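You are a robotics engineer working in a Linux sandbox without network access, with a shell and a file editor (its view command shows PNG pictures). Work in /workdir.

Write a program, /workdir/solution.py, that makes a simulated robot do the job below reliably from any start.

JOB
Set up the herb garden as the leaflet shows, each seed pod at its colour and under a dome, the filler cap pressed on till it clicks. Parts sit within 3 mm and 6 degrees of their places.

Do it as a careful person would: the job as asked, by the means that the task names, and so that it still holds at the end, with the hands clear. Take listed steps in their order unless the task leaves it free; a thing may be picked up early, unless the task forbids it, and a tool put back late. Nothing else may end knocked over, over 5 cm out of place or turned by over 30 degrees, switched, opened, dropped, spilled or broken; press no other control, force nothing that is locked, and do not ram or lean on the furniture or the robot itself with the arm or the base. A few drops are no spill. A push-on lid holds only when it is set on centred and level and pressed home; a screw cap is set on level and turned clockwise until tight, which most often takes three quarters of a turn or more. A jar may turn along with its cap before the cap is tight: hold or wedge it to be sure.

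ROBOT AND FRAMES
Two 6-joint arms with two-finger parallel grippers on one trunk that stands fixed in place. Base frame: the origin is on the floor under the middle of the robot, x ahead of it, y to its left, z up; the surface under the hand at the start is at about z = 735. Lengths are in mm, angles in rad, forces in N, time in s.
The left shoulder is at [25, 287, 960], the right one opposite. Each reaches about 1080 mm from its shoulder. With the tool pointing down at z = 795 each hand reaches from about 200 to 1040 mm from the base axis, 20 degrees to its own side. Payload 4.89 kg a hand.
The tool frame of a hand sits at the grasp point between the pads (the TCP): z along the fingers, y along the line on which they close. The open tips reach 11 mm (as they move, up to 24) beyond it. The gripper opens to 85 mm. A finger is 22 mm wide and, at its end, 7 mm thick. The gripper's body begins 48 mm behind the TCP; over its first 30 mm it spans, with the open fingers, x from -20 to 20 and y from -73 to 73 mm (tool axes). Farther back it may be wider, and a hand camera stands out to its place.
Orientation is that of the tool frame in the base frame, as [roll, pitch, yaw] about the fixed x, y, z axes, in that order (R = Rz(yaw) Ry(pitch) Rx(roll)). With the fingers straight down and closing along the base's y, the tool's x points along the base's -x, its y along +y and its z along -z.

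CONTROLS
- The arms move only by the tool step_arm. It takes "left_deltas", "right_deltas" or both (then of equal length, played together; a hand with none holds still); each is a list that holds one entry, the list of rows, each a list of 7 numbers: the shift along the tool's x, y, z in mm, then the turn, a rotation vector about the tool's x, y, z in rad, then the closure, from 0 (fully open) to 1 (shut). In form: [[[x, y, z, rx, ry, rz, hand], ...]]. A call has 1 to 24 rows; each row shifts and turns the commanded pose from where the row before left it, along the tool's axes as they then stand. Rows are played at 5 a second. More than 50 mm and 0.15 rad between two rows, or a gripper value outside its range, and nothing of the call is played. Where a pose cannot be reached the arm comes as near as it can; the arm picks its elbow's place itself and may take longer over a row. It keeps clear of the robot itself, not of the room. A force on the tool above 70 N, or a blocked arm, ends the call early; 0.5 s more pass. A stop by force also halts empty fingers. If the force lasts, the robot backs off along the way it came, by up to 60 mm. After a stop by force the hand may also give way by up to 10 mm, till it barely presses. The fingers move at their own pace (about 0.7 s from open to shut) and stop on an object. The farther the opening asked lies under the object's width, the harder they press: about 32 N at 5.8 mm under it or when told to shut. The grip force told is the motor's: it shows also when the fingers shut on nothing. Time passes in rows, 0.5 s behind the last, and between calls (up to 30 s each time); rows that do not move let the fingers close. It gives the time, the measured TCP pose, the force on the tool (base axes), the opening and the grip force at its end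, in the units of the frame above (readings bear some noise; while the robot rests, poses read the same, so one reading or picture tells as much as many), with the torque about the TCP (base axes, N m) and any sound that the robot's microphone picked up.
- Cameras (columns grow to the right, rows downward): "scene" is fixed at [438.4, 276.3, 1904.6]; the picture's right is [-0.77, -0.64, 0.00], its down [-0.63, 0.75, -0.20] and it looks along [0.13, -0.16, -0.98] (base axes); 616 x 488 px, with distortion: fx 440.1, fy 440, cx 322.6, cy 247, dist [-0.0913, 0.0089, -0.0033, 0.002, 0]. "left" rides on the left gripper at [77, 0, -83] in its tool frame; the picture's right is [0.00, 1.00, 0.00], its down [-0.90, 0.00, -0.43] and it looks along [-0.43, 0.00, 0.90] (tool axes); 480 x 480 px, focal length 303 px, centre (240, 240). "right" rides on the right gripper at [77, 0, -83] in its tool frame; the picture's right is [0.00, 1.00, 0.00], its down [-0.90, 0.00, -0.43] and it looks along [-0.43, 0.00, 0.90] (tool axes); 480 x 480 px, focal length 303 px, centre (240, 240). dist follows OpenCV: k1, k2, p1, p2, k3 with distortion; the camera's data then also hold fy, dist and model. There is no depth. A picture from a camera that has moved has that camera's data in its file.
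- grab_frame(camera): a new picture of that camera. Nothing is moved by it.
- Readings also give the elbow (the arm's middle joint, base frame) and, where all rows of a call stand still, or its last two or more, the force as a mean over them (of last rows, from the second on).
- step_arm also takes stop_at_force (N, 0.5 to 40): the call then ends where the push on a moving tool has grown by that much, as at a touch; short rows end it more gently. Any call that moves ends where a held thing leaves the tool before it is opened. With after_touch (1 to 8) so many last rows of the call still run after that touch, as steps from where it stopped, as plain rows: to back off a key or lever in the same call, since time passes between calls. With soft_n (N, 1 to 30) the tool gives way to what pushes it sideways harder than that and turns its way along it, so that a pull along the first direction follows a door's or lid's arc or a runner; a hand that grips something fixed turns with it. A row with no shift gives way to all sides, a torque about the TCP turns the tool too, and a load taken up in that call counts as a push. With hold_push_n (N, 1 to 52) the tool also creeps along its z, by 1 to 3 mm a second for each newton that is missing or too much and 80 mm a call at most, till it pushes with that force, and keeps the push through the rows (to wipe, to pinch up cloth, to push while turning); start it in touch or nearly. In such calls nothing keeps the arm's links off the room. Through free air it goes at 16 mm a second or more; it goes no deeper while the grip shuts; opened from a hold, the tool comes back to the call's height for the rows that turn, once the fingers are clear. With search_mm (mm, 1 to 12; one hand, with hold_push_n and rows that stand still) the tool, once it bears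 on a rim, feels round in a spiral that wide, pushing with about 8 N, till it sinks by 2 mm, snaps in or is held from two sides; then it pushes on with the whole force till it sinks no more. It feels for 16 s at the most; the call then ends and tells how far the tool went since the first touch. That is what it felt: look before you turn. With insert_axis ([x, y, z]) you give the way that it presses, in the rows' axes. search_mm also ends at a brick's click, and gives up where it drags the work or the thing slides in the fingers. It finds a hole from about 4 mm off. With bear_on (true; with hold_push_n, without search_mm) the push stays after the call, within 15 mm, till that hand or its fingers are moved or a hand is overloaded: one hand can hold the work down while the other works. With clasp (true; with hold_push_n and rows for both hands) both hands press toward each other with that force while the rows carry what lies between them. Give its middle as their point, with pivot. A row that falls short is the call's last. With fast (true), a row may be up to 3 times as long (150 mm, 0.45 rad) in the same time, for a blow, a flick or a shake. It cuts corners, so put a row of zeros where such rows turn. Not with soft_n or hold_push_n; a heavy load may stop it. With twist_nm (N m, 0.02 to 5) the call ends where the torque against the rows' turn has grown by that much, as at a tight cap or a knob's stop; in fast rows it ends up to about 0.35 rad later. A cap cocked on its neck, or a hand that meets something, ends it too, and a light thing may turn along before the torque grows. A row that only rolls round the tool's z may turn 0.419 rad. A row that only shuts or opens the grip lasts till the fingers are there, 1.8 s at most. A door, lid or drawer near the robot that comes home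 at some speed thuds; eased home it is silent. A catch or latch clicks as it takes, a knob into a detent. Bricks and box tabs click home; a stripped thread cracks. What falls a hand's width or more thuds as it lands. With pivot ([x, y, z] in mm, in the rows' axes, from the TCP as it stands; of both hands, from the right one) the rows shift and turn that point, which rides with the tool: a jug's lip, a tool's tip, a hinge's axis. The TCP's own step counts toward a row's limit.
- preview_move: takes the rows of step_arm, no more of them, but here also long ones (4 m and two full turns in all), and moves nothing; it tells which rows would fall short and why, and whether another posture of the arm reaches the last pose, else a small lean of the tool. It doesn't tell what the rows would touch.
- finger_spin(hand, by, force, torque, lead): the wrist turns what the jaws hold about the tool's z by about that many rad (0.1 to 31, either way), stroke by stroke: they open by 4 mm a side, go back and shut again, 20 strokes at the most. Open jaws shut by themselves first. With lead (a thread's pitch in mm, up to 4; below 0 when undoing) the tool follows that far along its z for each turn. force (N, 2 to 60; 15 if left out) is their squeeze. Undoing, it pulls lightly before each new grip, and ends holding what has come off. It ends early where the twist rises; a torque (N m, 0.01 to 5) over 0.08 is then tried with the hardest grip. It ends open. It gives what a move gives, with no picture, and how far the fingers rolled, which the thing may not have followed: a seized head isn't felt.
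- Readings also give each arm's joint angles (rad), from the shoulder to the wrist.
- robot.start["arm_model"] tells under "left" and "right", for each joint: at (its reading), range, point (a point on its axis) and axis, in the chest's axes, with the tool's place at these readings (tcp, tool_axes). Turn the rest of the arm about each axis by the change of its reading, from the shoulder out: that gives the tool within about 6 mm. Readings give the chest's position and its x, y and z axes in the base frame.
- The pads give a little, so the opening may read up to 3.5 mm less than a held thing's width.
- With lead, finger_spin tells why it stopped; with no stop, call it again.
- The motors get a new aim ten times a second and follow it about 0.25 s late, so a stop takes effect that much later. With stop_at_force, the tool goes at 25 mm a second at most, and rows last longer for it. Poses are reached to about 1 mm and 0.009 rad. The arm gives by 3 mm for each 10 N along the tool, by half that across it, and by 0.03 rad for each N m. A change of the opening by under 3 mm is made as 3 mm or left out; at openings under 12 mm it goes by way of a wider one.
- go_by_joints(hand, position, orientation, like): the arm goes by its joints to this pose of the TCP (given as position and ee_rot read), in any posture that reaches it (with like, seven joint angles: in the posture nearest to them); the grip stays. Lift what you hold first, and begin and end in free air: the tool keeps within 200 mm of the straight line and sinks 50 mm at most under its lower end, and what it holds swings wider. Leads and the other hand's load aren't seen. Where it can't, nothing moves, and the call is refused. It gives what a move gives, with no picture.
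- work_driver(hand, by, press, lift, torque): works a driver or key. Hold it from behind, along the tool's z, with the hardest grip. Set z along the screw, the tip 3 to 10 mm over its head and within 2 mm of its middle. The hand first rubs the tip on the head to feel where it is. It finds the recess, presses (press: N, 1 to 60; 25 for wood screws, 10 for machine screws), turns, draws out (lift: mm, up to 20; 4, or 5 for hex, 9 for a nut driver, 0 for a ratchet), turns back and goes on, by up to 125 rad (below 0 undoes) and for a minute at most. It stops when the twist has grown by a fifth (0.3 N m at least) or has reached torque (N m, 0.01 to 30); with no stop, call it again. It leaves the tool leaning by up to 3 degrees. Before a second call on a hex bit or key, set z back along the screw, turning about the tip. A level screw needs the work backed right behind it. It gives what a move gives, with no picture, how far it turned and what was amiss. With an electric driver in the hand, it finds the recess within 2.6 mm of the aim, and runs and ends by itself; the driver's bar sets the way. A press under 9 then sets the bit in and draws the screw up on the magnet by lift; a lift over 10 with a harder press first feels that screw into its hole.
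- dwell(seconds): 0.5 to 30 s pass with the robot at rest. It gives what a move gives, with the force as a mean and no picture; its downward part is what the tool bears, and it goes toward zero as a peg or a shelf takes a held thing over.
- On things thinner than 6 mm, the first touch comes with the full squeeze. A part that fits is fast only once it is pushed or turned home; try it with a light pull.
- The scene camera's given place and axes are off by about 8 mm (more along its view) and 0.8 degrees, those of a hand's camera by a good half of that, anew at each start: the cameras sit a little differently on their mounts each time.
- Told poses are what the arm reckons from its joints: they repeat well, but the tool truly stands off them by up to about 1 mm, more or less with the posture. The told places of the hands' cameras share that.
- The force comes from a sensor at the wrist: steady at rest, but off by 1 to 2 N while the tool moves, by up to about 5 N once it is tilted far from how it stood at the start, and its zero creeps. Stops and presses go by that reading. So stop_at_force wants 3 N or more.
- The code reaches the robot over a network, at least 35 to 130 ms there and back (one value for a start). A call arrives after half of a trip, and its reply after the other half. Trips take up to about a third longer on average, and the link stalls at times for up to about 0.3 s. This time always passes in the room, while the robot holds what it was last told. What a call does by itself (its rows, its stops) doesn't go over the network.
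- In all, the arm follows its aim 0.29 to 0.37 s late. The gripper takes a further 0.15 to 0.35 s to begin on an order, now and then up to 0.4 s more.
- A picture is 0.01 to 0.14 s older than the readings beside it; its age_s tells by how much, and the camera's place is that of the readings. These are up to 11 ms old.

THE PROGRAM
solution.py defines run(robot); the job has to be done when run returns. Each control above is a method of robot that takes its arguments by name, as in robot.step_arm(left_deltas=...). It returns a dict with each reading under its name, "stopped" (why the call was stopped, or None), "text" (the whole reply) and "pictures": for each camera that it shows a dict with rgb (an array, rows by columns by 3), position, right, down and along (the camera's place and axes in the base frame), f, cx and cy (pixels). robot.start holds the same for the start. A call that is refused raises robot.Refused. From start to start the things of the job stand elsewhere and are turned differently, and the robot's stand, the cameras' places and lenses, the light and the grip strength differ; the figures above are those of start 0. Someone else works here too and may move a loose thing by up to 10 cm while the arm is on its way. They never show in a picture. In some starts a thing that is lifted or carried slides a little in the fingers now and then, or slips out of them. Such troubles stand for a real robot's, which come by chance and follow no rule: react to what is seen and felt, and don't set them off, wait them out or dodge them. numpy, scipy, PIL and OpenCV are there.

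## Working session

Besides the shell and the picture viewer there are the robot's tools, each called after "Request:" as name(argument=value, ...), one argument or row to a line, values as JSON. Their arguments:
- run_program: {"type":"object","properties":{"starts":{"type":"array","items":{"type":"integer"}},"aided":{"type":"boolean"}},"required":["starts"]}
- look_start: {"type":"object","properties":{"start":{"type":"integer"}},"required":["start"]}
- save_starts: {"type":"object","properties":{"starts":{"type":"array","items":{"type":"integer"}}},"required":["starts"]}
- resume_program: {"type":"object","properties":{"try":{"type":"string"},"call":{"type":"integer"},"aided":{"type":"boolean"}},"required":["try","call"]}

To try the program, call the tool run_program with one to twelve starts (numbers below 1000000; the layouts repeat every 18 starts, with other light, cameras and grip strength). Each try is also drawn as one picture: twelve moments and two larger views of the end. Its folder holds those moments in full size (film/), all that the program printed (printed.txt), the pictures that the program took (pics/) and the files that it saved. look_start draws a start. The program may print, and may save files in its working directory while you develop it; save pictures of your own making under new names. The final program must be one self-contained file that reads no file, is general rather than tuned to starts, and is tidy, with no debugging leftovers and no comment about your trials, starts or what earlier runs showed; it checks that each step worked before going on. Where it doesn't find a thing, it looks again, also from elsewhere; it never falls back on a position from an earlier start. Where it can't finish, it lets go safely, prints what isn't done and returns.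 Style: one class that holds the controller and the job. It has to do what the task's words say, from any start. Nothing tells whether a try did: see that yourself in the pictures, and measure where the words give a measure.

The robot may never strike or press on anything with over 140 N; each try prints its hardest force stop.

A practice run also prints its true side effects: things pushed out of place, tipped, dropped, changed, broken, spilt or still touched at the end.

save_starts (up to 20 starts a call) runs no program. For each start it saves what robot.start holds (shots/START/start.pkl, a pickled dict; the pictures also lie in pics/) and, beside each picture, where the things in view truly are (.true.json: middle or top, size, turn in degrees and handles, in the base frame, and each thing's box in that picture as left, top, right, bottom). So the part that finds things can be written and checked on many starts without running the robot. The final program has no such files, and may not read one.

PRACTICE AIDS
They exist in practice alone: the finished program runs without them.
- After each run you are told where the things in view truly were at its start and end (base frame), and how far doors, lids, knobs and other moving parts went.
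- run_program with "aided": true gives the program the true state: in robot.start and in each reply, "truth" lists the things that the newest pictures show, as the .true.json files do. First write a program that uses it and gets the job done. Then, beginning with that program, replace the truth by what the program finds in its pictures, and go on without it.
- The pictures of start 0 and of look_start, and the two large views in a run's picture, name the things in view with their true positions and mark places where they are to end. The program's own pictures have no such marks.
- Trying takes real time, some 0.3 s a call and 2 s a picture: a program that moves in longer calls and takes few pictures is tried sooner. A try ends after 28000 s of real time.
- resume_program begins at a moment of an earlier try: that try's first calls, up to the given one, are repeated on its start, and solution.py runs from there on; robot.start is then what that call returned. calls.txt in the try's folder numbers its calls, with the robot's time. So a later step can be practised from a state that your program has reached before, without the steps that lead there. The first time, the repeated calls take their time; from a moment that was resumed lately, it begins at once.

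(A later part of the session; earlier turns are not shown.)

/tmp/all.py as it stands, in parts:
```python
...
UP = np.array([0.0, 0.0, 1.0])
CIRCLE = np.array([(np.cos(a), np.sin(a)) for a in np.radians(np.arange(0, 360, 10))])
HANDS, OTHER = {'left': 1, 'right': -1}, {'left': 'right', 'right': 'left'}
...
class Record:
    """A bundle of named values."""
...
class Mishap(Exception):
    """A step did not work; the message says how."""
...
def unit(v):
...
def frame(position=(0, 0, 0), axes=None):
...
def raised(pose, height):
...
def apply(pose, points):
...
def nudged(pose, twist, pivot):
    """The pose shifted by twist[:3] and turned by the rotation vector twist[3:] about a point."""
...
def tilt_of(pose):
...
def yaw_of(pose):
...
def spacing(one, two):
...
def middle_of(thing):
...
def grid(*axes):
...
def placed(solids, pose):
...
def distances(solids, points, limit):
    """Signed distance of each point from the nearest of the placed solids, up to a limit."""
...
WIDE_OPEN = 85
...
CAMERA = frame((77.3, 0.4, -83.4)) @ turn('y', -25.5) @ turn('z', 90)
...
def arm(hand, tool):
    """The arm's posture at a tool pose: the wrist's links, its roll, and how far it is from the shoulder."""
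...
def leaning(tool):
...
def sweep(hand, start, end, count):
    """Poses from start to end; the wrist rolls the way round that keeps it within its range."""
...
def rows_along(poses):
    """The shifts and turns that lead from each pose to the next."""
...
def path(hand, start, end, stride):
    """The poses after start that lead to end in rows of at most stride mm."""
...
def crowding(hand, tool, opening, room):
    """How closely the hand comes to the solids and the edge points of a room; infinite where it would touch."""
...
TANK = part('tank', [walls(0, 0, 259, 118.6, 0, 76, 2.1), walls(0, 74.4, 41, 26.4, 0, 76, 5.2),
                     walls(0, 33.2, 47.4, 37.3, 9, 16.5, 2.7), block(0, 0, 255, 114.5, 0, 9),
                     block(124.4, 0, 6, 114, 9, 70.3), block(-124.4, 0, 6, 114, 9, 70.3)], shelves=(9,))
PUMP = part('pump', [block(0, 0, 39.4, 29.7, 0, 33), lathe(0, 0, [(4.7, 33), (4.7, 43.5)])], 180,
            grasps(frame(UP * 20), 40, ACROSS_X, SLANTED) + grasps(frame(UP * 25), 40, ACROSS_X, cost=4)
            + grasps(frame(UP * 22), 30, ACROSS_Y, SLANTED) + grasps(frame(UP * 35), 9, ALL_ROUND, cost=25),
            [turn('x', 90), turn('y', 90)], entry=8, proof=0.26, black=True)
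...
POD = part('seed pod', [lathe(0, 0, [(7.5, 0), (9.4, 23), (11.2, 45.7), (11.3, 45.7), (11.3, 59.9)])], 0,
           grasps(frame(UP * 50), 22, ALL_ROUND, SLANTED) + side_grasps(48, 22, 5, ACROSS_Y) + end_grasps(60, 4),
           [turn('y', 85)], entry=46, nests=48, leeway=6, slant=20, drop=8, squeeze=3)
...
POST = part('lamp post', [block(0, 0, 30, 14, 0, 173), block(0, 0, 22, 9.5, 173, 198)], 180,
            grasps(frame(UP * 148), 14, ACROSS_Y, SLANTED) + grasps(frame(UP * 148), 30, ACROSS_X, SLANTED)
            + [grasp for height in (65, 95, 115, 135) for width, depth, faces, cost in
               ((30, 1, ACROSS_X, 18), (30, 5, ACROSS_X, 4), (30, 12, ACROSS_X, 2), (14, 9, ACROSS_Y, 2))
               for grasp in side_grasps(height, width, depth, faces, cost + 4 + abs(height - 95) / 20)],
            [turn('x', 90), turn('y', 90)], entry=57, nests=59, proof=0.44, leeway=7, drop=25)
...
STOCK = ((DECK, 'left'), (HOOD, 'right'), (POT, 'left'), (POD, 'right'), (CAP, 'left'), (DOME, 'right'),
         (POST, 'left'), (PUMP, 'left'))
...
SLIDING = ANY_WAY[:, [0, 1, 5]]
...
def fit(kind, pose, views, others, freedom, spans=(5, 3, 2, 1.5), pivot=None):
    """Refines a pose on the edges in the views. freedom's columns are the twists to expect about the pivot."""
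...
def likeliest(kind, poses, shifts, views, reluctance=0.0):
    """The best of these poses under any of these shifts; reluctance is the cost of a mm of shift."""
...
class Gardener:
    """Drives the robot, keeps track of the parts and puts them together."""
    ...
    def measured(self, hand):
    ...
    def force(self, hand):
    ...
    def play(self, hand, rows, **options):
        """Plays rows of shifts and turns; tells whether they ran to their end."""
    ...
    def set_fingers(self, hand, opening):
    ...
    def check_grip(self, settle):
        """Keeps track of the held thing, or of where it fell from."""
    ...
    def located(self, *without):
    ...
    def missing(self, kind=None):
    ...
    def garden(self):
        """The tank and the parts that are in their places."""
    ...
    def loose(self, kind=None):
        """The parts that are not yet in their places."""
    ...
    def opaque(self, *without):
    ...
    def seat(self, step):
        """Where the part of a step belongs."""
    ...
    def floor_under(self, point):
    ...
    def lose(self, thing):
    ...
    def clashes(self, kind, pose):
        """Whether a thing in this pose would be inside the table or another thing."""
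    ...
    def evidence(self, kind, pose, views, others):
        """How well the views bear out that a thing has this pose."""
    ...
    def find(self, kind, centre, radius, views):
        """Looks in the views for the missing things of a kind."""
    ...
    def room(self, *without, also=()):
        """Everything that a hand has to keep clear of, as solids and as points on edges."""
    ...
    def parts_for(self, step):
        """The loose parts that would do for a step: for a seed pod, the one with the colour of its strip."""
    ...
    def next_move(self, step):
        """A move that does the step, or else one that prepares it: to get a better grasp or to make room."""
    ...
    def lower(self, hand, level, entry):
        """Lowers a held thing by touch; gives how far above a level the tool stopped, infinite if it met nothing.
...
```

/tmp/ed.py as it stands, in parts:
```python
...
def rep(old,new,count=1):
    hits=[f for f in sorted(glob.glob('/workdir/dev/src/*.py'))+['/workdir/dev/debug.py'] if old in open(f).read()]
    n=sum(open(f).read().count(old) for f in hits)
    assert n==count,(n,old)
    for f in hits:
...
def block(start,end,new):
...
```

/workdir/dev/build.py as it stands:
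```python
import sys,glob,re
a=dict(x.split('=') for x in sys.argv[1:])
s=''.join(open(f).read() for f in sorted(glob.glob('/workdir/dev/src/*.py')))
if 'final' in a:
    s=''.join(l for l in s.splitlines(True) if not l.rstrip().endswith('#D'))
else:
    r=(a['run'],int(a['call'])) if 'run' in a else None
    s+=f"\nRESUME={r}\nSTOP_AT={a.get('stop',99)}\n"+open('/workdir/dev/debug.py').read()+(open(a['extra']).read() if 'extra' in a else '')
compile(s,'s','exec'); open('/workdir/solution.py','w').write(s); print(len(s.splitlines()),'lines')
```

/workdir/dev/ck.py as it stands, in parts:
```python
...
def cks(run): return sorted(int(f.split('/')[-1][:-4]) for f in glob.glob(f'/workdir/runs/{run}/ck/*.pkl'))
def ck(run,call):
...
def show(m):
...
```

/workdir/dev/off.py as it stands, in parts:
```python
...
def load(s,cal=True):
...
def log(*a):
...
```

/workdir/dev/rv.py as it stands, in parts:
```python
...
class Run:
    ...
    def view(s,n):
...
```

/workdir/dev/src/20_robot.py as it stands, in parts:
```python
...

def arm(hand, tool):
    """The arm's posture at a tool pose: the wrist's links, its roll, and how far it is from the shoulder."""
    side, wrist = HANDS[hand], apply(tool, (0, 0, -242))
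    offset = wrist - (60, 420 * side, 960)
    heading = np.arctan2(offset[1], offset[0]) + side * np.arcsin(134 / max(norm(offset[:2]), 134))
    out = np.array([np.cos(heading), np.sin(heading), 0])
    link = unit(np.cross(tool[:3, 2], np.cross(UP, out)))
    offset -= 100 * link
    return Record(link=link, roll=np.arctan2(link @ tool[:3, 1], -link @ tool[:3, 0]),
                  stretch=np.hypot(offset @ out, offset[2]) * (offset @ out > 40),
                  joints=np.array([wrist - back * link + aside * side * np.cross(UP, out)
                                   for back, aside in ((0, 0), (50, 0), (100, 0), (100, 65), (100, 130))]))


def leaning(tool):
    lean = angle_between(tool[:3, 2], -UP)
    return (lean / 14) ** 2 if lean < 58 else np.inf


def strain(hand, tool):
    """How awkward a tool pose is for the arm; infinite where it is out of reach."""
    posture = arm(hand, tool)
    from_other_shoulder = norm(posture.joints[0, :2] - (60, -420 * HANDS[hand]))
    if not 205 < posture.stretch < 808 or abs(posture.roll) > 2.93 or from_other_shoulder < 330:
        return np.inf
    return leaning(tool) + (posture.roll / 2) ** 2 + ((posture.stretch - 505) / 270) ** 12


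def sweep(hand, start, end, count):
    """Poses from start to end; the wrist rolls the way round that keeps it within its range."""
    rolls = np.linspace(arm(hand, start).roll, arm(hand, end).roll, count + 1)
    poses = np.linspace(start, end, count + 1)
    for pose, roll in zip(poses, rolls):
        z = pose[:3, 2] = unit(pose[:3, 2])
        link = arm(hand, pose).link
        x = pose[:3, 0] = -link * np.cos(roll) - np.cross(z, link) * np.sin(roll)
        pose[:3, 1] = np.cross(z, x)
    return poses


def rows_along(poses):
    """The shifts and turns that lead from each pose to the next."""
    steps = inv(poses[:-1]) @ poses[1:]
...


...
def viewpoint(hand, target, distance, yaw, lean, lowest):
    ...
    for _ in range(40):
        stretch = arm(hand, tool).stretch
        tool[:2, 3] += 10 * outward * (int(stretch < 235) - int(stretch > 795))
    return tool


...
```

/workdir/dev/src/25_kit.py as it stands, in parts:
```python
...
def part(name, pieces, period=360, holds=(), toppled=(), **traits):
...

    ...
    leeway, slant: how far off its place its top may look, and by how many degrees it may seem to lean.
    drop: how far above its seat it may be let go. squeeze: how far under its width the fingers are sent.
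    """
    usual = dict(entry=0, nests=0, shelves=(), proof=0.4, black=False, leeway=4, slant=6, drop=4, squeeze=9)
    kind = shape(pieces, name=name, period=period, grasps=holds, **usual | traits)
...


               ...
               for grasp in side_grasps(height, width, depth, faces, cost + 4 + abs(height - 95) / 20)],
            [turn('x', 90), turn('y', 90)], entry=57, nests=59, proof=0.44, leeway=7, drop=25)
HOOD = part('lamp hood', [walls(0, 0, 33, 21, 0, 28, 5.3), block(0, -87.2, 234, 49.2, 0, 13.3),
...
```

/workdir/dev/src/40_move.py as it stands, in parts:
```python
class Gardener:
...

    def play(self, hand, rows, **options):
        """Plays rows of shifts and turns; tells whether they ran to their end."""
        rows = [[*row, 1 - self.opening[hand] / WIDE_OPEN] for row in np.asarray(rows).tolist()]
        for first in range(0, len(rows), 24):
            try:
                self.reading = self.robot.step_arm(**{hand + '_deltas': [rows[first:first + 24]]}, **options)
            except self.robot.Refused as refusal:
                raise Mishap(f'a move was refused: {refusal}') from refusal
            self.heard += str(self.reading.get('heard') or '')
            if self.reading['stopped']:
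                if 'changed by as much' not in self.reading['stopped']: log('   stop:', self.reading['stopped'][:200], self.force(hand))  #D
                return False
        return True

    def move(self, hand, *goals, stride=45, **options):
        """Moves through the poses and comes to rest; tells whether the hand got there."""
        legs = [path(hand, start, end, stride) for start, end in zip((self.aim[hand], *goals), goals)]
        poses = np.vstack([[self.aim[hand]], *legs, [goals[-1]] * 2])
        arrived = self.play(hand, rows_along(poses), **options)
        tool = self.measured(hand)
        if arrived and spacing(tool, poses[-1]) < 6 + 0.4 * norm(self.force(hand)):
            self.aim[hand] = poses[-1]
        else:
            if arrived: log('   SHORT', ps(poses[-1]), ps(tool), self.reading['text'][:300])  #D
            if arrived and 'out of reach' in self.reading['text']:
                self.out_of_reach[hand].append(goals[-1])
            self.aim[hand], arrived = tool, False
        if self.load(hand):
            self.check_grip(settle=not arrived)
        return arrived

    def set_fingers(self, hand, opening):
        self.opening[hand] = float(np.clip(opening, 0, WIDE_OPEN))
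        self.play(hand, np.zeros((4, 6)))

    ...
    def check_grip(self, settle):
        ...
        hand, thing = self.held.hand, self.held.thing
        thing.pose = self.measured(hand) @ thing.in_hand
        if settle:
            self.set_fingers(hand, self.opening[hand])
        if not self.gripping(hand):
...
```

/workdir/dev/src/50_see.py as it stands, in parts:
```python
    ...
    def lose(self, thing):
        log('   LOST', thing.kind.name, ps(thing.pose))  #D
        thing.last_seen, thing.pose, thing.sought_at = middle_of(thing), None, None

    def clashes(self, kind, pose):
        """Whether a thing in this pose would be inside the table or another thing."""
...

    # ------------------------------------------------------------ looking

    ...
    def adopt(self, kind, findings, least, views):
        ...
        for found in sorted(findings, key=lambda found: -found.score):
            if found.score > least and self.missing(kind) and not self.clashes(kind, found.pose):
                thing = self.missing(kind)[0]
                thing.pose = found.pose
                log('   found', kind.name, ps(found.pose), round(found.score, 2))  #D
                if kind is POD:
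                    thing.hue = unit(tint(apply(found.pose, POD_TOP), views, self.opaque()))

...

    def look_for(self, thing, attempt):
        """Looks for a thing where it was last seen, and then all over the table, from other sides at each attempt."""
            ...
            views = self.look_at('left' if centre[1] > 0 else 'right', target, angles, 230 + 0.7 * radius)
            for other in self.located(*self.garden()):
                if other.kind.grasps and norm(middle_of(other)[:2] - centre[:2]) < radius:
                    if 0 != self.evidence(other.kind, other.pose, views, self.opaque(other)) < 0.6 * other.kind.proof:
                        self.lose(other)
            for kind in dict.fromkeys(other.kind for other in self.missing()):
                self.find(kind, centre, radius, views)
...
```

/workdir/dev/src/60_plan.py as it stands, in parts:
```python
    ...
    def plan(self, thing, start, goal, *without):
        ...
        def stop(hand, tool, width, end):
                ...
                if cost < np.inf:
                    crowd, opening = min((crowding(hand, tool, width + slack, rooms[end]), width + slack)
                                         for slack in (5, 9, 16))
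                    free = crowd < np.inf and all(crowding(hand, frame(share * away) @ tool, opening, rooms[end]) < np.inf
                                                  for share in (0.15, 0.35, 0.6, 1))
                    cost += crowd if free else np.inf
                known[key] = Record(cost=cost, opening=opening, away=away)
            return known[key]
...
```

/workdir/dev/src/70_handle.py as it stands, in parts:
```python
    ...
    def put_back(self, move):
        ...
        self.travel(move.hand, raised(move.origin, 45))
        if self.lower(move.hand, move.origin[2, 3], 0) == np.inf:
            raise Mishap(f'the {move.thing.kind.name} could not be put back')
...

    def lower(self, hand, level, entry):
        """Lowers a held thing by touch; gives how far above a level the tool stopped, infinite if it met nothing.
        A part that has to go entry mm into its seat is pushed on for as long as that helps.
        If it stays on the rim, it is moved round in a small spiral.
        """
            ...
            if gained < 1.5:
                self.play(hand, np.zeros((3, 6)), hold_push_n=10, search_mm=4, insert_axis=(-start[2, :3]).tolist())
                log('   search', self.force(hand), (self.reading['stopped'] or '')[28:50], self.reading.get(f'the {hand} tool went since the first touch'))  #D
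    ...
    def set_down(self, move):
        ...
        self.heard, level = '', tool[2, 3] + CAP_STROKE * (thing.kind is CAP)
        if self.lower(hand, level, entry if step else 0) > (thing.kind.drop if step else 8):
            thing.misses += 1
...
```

```bash
cd /workdir/dev; cat > /tmp/e.py <<'E'
import sys; sys.path.insert(0,'/workdir/dev')
from ed import *
block("def arm(hand, tool):","def leaning(",'''def arm(hand, tool):
    """The arm's posture at a tool pose: the wrist's links, its roll, its stretch, and the space left to the robot."""
    side, wrist = HANDS[hand], apply(tool, (0, 0, -242))
    base = np.array([60, 420 * side, 960])
    offset = wrist - base
    heading = np.arctan2(offset[1], offset[0]) + side * np.arcsin(134 / max(norm(offset[:2]), 134))
    out = np.array([np.cos(heading), np.sin(heading), 0])
    across = np.array([-out[1], out[0], 0])
    link = unit(np.cross(tool[:3, 2], across))
    offset -= 100 * link
    stretch = np.hypot(offset @ out, offset[2]) * (offset @ out > 40)
    space = min(stretch - 205, norm(apply(tool, CAMERA[:3, 3]) - base + 180 * side * across) - 140,
                norm(wrist[:2] - base[:2] * (1, -1)) - 330)
    return Record(link=link, roll=np.arctan2(link @ tool[:3, 1], -link @ tool[:3, 0]), stretch=stretch, space=space,
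                  joints=wrist - np.outer((0, 50, 100, 100, 100), link) + np.outer((0, 0, 0, 65, 130), side * across))


''')
rep("""    from_other_shoulder = norm(posture.joints[0, :2] - (60, -420 * HANDS[hand]))
    if not 205 < posture.stretch < 808 or abs(posture.roll) > 2.93 or from_other_shoulder < 330:
""","""    if posture.space < 0 or posture.stretch > 808 or abs(posture.roll) > 2.93:
""")
block("def sweep(","def rows_along(",'''def sweep(hand, start, end, count):
    """Poses from start to end that keep clear of the robot; the wrist rolls the way round that its range allows."""
    first, last = arm(hand, start), arm(hand, end)
    poses = np.linspace(start, end, count + 1)
    for pose, (roll, space) in zip(poses, np.linspace((first.roll, first.space), (last.roll, last.space), count + 1)):
        z = pose[:3, 2] = unit(pose[:3, 2])
        while (posture := arm(hand, pose)).space < min(space, 70) - 1:
            pose[0, 3] += 1
        x = pose[:3, 0] = -posture.link * np.cos(roll) - np.cross(z, posture.link) * np.sin(roll)
        pose[:3, 1] = np.cross(z, x)
    return poses


''')
rep("""        stretch = arm(hand, tool).stretch
        tool[:2, 3] += 10 * outward * (int(stretch < 235) - int(stretch > 795))
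""","""        posture = arm(hand, tool)
        tool[:2, 3] += 10 * outward * (int(posture.space < 30) - int(posture.stretch > 795))
""")
block("    def play(self","    def set_fingers(",'''    def play(self, hand, rows, **options):
        """Plays rows of shifts and turns; tells whether they ran to their end."""
        rows = [[*row, 1 - self.opening[hand] / WIDE_OPEN] for row in np.asarray(rows).tolist()]
        for first in range(0, len(rows), 24):
            try:
                self.reading = self.robot.step_arm(**{hand + '_deltas': [rows[first:first + 24]]}, **options)
            except self.robot.Refused as refusal:
                raise Mishap(f'a move was refused: {refusal}') from refusal
            self.heard += str(self.reading.get('heard') or '')
            if self.reading['stopped'] or self.fell_short():
                if 'changed by as much' not in str(self.reading['stopped']): log('   stop:', str(self.reading['stopped'])[:200], self.force(hand))  #D
                return False
        return True

    def fell_short(self):
        return 'out of reach' in self.reading['text']

    def move(self, hand, *goals, stride=45, **options):
        """Moves through the poses and comes to rest; tells whether the hand got there."""
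        legs = [path(hand, start, end, stride) for start, end in zip((self.aim[hand], *goals), goals)]
        poses = np.vstack([[self.aim[hand]], *legs, [goals[-1]] * 2])
        arrived = (self.play(hand, rows_along(poses), **options)
                   and spacing(self.measured(hand), goals[-1]) < 6 + 0.4 * norm(self.force(hand)))
        self.aim[hand] = goals[-1] if arrived else self.measured(hand)
        if not arrived and not self.reading['stopped']: log('   SHORT', ps(goals[-1]), ps(self.aim[hand]), [l for l in self.reading['text'].split('\\n') if 'reach' in l])  #D
        if self.fell_short() and spacing(self.aim[hand], goals[-1]) < 200:
            self.out_of_reach[hand].append(goals[-1])
        if self.load(hand):
            self.check_grip(settle=not arrived)
        return arrived

''')
# closing sweep
rep("""                    crowd, opening = min((crowding(hand, tool, width + slack, rooms[end]), width + slack)
                                         for slack in (5, 9, 16))
                    free = crowd < np.inf and all(crowding(hand, frame(share * away) @ tool, opening, rooms[end]) < np.inf
                                                  for share in (0.15, 0.35, 0.6, 1))
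                    cost += crowd if free else np.inf
""","""                    crowds = {width + slack: crowding(hand, tool, width + slack, rooms[end]) for slack in (5, 9, 16)}
                    opening = min(crowds, key=crowds.get)
                    free = crowds[width + 5] < np.inf and all(
                        crowding(hand, frame(share * away) @ tool, opening, rooms[end]) < np.inf
                        for share in (0.15, 0.35, 0.6, 1))
                    cost += crowds[opening] if free else np.inf
""")
# spiral
rep("search_mm=4,","search_mm=spiral,")
rep("def lower(self, hand, level, entry):","def lower(self, hand, level, entry=0, spiral=0):")
rep("If it stays on the rim, it is moved round in a small spiral.","If it stays on the rim, it is moved round in a spiral that many mm wide.")
rep("self.lower(move.hand, move.origin[2, 3], 0)","self.lower(move.hand, move.origin[2, 3])")
rep("self.lower(hand, level, entry if step else 0)","self.lower(hand, level, entry if step else 0, thing.kind.spiral)")
rep("drop=4, squeeze=9)","drop=4, squeeze=9,\n                 spiral=4)")
rep("squeeze: how far under its width the fingers are sent.\n","squeeze: how far under its width the fingers are sent.\n    spiral: how widely its seat is felt for.\n")
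rep("leeway=7, drop=25)","leeway=7, drop=25, spiral=7)")
# last seen
rep("thing.last_seen, thing.pose, thing.sought_at = middle_of(thing), None, None","thing.pose, thing.sought_at = None, None")
rep("""        thing.pose = self.measured(hand) @ thing.in_hand
""","""        thing.pose = self.measured(hand) @ thing.in_hand
        thing.last_seen = middle_of(thing)
""")
rep("""                thing.pose = found.pose
""","""                thing.pose = found.pose
                if found.score > kind.proof + 0.1:
                    thing.last_seen = middle_of(thing)
""")
# support
block("    def clashes(self","    # ------------------------------------------------------------ looking",'''    def impossible(self, kind, pose):
        """Whether a thing in this pose would hang in the air, or be inside the furniture or another thing."""
        def exposed(kind, pose):
            points = np.vstack([kind.points, (kind.points + kind.middle) / 2]) if kind is PUMP else kind.points
            return apply(pose, points[points[:, 2] >= kind.nests * (tilt_of(pose) < 15)])

        def inside(solids, points):
            return (distances(solids, points, 0) < -2.5).sum() > 1

        middle, points = apply(pose, kind.middle), apply(pose, kind.points)
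        at_seat = self.tank.pose is not None and any(norm(middle - apply(self.seat(step), kind.middle)) < 25
                                                     for step in self.steps if step.kind is kind)
        return (points[:, 2].min() < self.table - 6 or distances(self.room().solids, points, 7).min() > 6
                or inside(self.leaflet, points)
                or any(other.kind is kind and norm(middle - middle_of(other)) < 15 for other in self.located())
                or any(inside(placed(kind.solids, pose), exposed(other.kind, other.pose))
                       or inside(placed(other.kind.solids, other.pose), exposed(kind, pose))
                       for other in self.located(*self.garden() * at_seat)))

''')
rep("self.clashes(","self.impossible(",2)
rep("""            for other in self.located(*self.garden()):
                if other.kind.grasps and norm(middle_of(other)[:2] - centre[:2]) < radius:
                    if 0 != self.evidence(other.kind, other.pose, views, self.opaque(other)) < 0.6 * other.kind.proof:
                        self.lose(other)
""","""            for other in self.located(*self.garden()):
                if norm(middle_of(other)[:2] - centre[:2]) < radius + 100 * other.kind.large:
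                    self.review(other, views)
""")
rep("""    def look_for(self""",'''    def review(self, thing, views):
        """Follows a thing that has been nudged a little, and gives up a part that the views do not bear out."""
        kind, others, near = thing.kind, self.opaque(thing), np.arange(-12, 12.1, 0.8)
        turned = [nudged(thing.pose, np.r_[0, 0, 0, angle * UP], middle_of(thing)) for angle in np.radians(range(-3, 4))]
        pose = fit(kind, likeliest(kind, turned, grid(near, near, [0]), views), views, others, SLIDING, (2, 1.5))
        before, now = (self.evidence(kind, guess, views, others) for guess in (thing.pose, pose))
        log('   review', kind.name, round(before, 2), round(now, 2), (pose - thing.pose)[:2, 3].round(1))  #D
        if now > max(before + 0.08, kind.proof):
            thing.pose = pose
        elif kind.grasps and 0 != before < 0.6 * kind.proof:
            self.lose(thing)

    def look_for(self''')
E
python /tmp/e.py; python build.py; cat > /tmp/h.py <<'E'
import sys; sys.path.insert(0,'/workdir/dev')
from ck import *
import off
off.log=print
r='015_start17'; G=ck(r,162); R=Run(r); V=[R.view(n) for n in range(55,60)]
G.look_at=lambda *a: V
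t=time.time(); G.look_for(G.missing()[0],0); print(time.time()-t)
for p in [(903.9,63.3,769.4)]: pass
G=ck(r,85); print(show(G.next_move(G.steps[2])))
G=ck(r,172); V=[R.view(n) for n in range(70,75)]; G.find(POST,np.array([620,0,735]),280,V)
for n in range(180,215,5):
    G=ck(r,172); V=[R.view(n) for n in range(n,n+5)]; G.find(POST,np.array([900,0,735]),130,V)
E
python /tmp/h.py 2>&1 | cut -c1-200
```

```text
1728 lines
   review tray 0.35 0.66 [4.9 2.1]
   review net pot 0.36 0.83 [4.8 1.9]
   review net pot 0.34 0.79 [5.6 1.9]
   review net pot 0.32 0.79 [3.2 2. ]
   review lamp post 0.2 0.56 [3.4 0.6]
   found net pot (660.6,419.6,739.2 y0.6 t0.0) 0.8
1.187387466430664
plan filler cap(540.0,309.3,739.2 y-0.6 t0.0)  left c10 (6,4) w33 o49/49 lean 24/24
   found lamp post (903.9,63.3,769.4 y-0.0 t90.6) 0.48
   not found lamp post [('(910.2,23.6,754.8 y176.0 t89.8)', np.float64(0.36)), ('(767.4,100.3,741.0 y103.1 t0.0)', np.float64(0.23))]
   not found lamp post [('(908.8,63.1,767.3 y-10.1 t86.4)', np.float64(0.38)), ('(867.5,-121.0,779.8 y24.8 t99.7)', np.float64(0.32))]
   found lamp post (896.9,-149.9,787.5 y-27.4 t97.6) 0.45
   not found lamp post [('(899.7,-155.3,777.2 y-12.7 t93.1)', np.float64(0.37)), ('(911.1,74.0,773.6 y0.4 t90.7)', np.float64(0.35))]
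   not found lamp post [('(909.4,58.0,785.5 y9.8 t94.9)', np.float64(0.41)), ('(909.6,75.5,790.2 y-172.6 t94.1)', np.float64(0.4))]
   not found lamp post [('(909.1,66.7,766.1 y-2.0 t90.0)', np.float64(0.42)), ('(900.8,-136.9,768.5 y-4.7 t91.2)', np.float64(0.36))]
   not found lamp post [('(896.4,-138.1,791.6 y163.2 t95.0)', np.float64(0.41)), ('(897.6,-159.6,779.4 y-10.5 t92.3)', np.float64(0.39))]
```

```bash
cd /workdir/dev; cat > /tmp/e.py <<'E'
import sys; sys.path.insert(0,'/workdir/dev')
from ed import *
rep("or inside(self.leaflet, points)","or kind is POST and distances(self.leaflet, points, 16).min() < 15")
rep('"""Whether a thing in this pose would hang in the air, or be inside the furniture or another thing."""','"""Whether a thing in this pose would hang in the air, be inside something, or be a drawing on the leaflet."""')
E
python /tmp/e.py; python build.py; python /tmp/h.py 2>&1 | grep "^   found lamp"; rm /tmp/w*.pkl; seq 0 12 | xargs -P2 -n1 python t6.py 2>&1 | grep -c "missing \[\]"; seq 0 12 | xargs -P2 -n1 python t7.py 2>&1 | cut -c1-420
```

```text
1728 lines
13
== 1 9 4 5 3 3 3 3 3 7 6 6 6 6 7 2 1 1 2 2 5  6s
== 0 7 5 12 3 3 3 3 3 7 6 6 6 6 6 1 3 2 2 [post l c33 (14,12) w30 l50/45] 4  6s
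== 2 3 4 2 10 3 3 3 5 7 6 6 7 6 6 6 2 4 2 3 6  6s
== 3 [post PARK(570.0,-119.0,750.0 y90.0 t90.0) l c61 (12,14) w14 l45/45] 9 4 5 3 3 3 4 [ pot l c41 (27,13) w38 l55/45] 7 6 6 6 6 6 3 2 6 4 [post r c25 (14,12) w14 l45/45] 4  39s
== 4 [pump PARK(470.0,140.0,735.0 y45.0 t0.0) l c19 (1,1) w30 l0/0] 3 [post PARK(450.0,139.0,742.0 y0.0 t90.0) l c50 (1,3) w30 l0/0] 4 2 3 3 3 3 [ pot PARK(750.0,114.4,746.9 y90.0 t80.0) l c42 (3,2) w52 l9/10] [ pot l c20 (11,9) w38 l44/36] 7 6 6 6 6 7 2 2 1 2 [post l c32 (14,11) w30 l45/45] 4  36s
== 5 [pump l c18 (10,3) w40 l24/24] 5 3 3 3 3 3 4 7 6 6 7 6 6 3 2 3 1 [post l c22 (11,11) w30 l44/45] 6  6s
== 6 5 4 2 3 4 5 3 3 7 6 6 6 6 6 2 2 2 1 2 4  6s
== 7 6 4 6 3 6 3 3 3 7 6 6 6 6 7 2 3 4 7 [post l c24 (13,11) w30 l49/45] 5  5s
== 8 12 4 7 7 3 3 5 3 7 6 6 6 6 6 4 3 1 1 2 4  6s
== 9 3 4 5 3 3 3 3 3 7 6 6 6 6 5 1 2 1 1 [post l c45 (21,16) w30 l56/54] 4  9s
== 11 8 4 8 5 3 3 3 4 7 6 6 6 6 6 6 2 2 3 [post l c34 (15,11) w30 l51/45] 5  6s
== 10 [pump l c23 (14,5) w40 l24/24] 4 [ pot PARK(530.0,-100.0,735.0 y-15.0 t0.0) l c12 (1,1) w38 l0/0] 8 5 5 5 5 3 7 6 6 6 6 11 4 7 8 10 11 4  20s
== 12 3 [post PARK(550.0,139.0,742.0 y0.0 t90.0) l c49 (1,4) w30 l5/12] 4 6 3 3 3 3 3 7 6 6 6 6 6 2 2 2 2 [post l c32 (14,11) w30 l45/45] 4  16s
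```

```bash
cd /workdir/dev; cat off.py | head -30; cat > mc.py <<'E'
# planner on recombined layouts, with one thing moved at random
from ck import *
import off, copy
off.log=lambda *a:None
RUNS=['011_start0','015_start19','011_start2','015_start21','015_start22','013_start5','015_start24','013_start7','011_start8','013_start9','015_start28','015_start29','014_start12','014_start13','014_start14','015_start15','014_start16','015_start17']
def base():
    f='/tmp/layouts.pkl'
    if not os.path.exists(f):
        W=[]
        for r in RUNS:
            c=cks(r); G=next(G for G in (ck(r,k) for k in c[1:]) if not G.missing()); W.append(([t.pose for t in G.things],G.leaflet))
        pickle.dump(W,open(f,'wb'))
    return pickle.load(open(f,'rb'))
Gardener.parts_for=lambda self,step:self.loose(step.kind)[:1] if step.kind is POD else self.loose(step.kind)
ST=pickle.load(open('../shots/0/start.pkl','rb'))
def make(seed):
    W=base(); rng=np.random.default_rng(seed); i,j,k,l=rng.integers(18,size=4); G=Gardener(Record(start=ST)); side=dict(STOCK)
    G.leaflet=W[k][1]
    for n,t in enumerate(G.things):
        if n<3: t.pose=W[k][0][n].copy()
        else:
            s,w=(0,W[i][0]) if side[t.kind]=='left' else (1,W[j][0]); t.pose=W[k][0][s]@inv(w[s])@w[n]
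        t.last_seen=middle_of(t)
    p=G.tank.pose; G.tank.pose=None; q=nudged(p,np.r_[rng.uniform(-15,15,2),0,0,0,np.radians(yaw_of(W[l][0][2])-yaw_of(p)+rng.uniform(-5,5))],apply(p,TANK.middle))
    G.tank.pose=p if G.impossible(TANK,q) or distances(G.leaflet,apply(q,TANK.points),40).min()<35 else q
    return G,rng,(i,j,k,l)
def shove(G,t,rng):
    p=t.pose; t.pose=None
    for _ in range(200):
        q=nudged(p,np.r_[rng.uniform(30,100)*CIRCLE[rng.integers(36)],0,0,0,rng.uniform(-.3,.3)],apply(p,t.kind.middle)); pts=apply(q,t.kind.points)
        q=raised(q,G.floor_under(apply(q,t.kind.middle))-pts[:,2].min()); pts=apply(q,t.kind.points); room=G.room()
        if distances(room.solids,pts+1.5*UP,2).min()>1 and distances(placed(t.kind.solids,raised(q,1.5)),room.points,2).min()>1 and pts[:,0].min()>G.trays['left'].pose[0,3]-190: t.pose=q; return
    t.pose=p
def dry(seed,upto=99):
    G,rng,tag=make(seed); out=f'== {seed} {[int(a) for a in tag]} '; t0=time.time(); when=rng.choice(20,3,replace=False)
    for n,st in enumerate(G.steps):
        if n==upto: return G
        for k in range(6):
            m=G.next_move(st)
            if m.cost<np.inf and n in when and k==0: shove(G,m.thing,rng); m=G.next_move(st)
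            if m.cost==np.inf or k==5:
                if upto<0: return G,st
                out+=f' !!{n}{"*" if n in when else ""} FAIL{k} '; th=G.parts_for(st)[0]; th.pose=G.seat(st); st.part=th; break
            if not m.step: out+=f'{n}:P{m.thing.kind.name[-3:]} '
            elif m.cost>45: out+=f'{n}:c{m.cost:.0f} '
            m.thing.pose=m.goal
            if m.step: m.thing.pose=G.seat(st); st.part=m.thing; break
    print(out,f'{time.time()-t0:.0f}s',flush=True)
if __name__=='__main__':
    if len(sys.argv)<2:
        for r,(P,L) in zip(RUNS,base()): print(r,ps(P[0]),ps(P[2]),ps(inv(P[0])@P[-2]))
    for s in map(int,sys.argv[1:]): dry(s)
E
python mc.py; nohup sh -c 'seq 0 199 | xargs -P2 -n10 python mc.py' > /tmp/mc.txt 2>&1 &
```

```text
import os; os.environ['OMP_NUM_THREADS']='1'; os.environ['OPENBLAS_NUM_THREADS']='1'
import pickle,sys,glob,json,time
_s=''.join(open(f).read() for f in sorted(glob.glob('/workdir/dev/src/*.py'))); open('/tmp/all.py','w').write(_s); exec(compile(_s,'/tmp/all.py','exec'))
cv2.setNumThreads(1)
from mont import mont
np.set_printoptions(suppress=True,precision=2,linewidth=200)
gam=lambda im,g=.7:(255*(np.clip(im,0,255)/255.)**g).astype(np.uint8)
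def at(x,y,z,yaw): return frame((x,y,z))@turn('z',yaw)
F4=np.diag([5,5,5,0,0,.1])[:,[0,1,2,5]]; F6=np.diag([5,5,5,.1,.1,.1]);F3=F4[:,[0,1,3]]
def crop(kind,pose,v,size=460,others=NOTHING,pad=20):
    _,p,n=visible_edges(kind,pose,v,others); uv=project(v,p); a=project(v,apply(pose,kind.edges[:,:3])).clip(0,480); c=(a.min(0)+a.max(0))/2; s=size/((a.max(0)-a.min(0)).max()+pad)
    im=cv2.warpAffine(gam(v.rgb),np.array([[s,0,size/2-s*c[0]],[0,s,size/2-s*c[1]]]),(size,size),flags=cv2.INTER_CUBIC)
    for q in (uv-c)*s+size/2: cv2.circle(im,tuple(np.round(q*8).astype(int)),8,(255,0,0),-1,cv2.LINE_AA,3)
    return im[::-1,::-1].copy()
def overlay(things,v,s=2):
    im=cv2.resize(gam(v.rgb),None,fx=s,fy=s,interpolation=cv2.INTER_CUBIC)
    for i,(kind,pose) in enumerate(things):
        _,p,n=visible_edges(kind,pose,v,NOTHING)
        for q in (project(v,p)+.5)*s-.5: cv2.circle(im,tuple(np.round(q*8).astype(int)),6,[(255,0,0),(0,255,0),(255,0,255),(0,255,255)][i%4],-1,cv2.LINE_AA,3)
    return im[::-1,::-1].copy()
def load(s,cal=True):
    P=pickle.load(open(f'/workdir/runs/{"005" if s==0 else "006"}_start{s}/pics.pkl','rb'))
    W={k:view_of(c,85) for k,c in P.items() if k!='scene' and k[0]!='g'}
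    for k,v in W.items(): v.hand=P[k]['hand']
    f=f'/tmp/cal{s}.pkl'
    if not os.path.exists(f): pickle.dump({h:calibrate([v for v in W.values() if v.hand==h]) for h in HANDS},open(f,'wb'))
    C=pickle.load(open(f,'rb'))
    if cal:
        for v in W.values(): v.pose=v.told@C[v.hand][0]
    tr=json.load(open(f'/workdir/shots/{s}/pics/000_scene.true.json'))['things']
011_start0 (696.3,350.7,734.9 y-84.2 t0.0) (657.5,4.0,736.4 y-9.6 t0.0) (-134.4,-86.4,19.2 y82.6 t94.4)
015_start19 (757.8,306.8,735.6 y-91.1 t0.0) (701.4,6.9,736.4 y173.1 t0.0) (0.9,-116.4,4.0 y158.2 t0.0)
011_start2 (741.3,378.6,735.4 y-91.0 t0.0) (767.9,79.3,735.5 y-89.4 t0.0) (-72.1,-73.4,4.0 y163.7 t0.0)
015_start21 (435.8,310.2,735.6 y-92.2 t0.0) (419.2,-11.1,735.3 y-81.5 t0.0) (-35.8,-79.7,4.0 y-180.0 t0.0)
015_start22 (599.8,363.5,735.7 y-88.2 t0.0) (603.1,35.1,735.2 y-89.6 t0.0) (-37.7,-110.8,32.0 y174.0 t89.9)
013_start5 (803.9,347.6,735.6 y-83.7 t0.0) (795.5,33.3,735.7 y-89.5 t0.0) (-30.8,-180.5,18.7 y-112.4 t91.1)
015_start24 (595.6,360.0,735.0 y-91.7 t0.0) (595.0,45.4,735.9 y-95.7 t0.0) (-96.0,-91.5,4.0 y171.6 t0.0)
013_start7 (467.6,310.0,735.3 y-89.2 t0.0) (421.0,19.2,736.3 y179.1 t0.0) (-58.0,-134.6,43.6 y-152.8 t94.1)
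011_start8 (450.6,445.6,735.5 y-89.8 t0.0) (357.4,145.7,735.3 y-101.6 t0.0) (-150.8,-58.8,-0.5 y-88.0 t0.0)
013_start9 (595.6,359.2,735.7 y-83.5 t0.0) (607.5,44.7,735.1 y-83.7 t0.0) (-103.9,-93.8,32.2 y-139.0 t95.9)
015_start28 (377.2,285.9,735.7 y-91.2 t0.0) (397.5,-21.2,735.5 y-88.8 t0.0) (-129.6,-129.7,4.0 y97.2 t0.0)
015_start29 (456.2,439.3,735.3 y-91.1 t0.0) (466.4,139.8,735.0 y-90.1 t0.0) (-91.4,-73.8,24.2 y89.2 t96.0)
014_start12 (687.7,352.2,736.1 y-88.0 t0.0) (707.5,36.9,735.0 y-90.7 t0.0) (-26.9,-32.4,68.4 y-176.0 t106.3)
014_start13 (626.6,337.7,735.4 y-91.0 t0.0) (574.9,36.9,734.7 y-91.5 t0.0) (22.8,-134.4,4.0 y149.9 t0.0)
014_start14 (466.1,395.4,735.4 y-94.0 t0.0) (446.5,91.8,735.7 y-93.9 t0.0) (43.9,-111.4,4.0 y178.2 t0.0)
015_start15 (444.4,262.0,734.9 y-88.9 t0.0) (421.2,-65.2,735.4 y-80.7 t0.0) (-51.0,-97.6,40.6 y124.7 t89.7)
014_start16 (463.8,412.5,735.1 y-81.8 t0.0) (428.7,94.3,736.0 y101.2 t0.0) (34.1,-93.5,4.0 y166.8 t0.0)
015_start17 (682.4,365.3,735.2 y-89.5 t0.0) (700.4,24.4,735.2 y-88.4 t0.0) (-95.2,-115.3,4.0 y178.9 t0.0)
```

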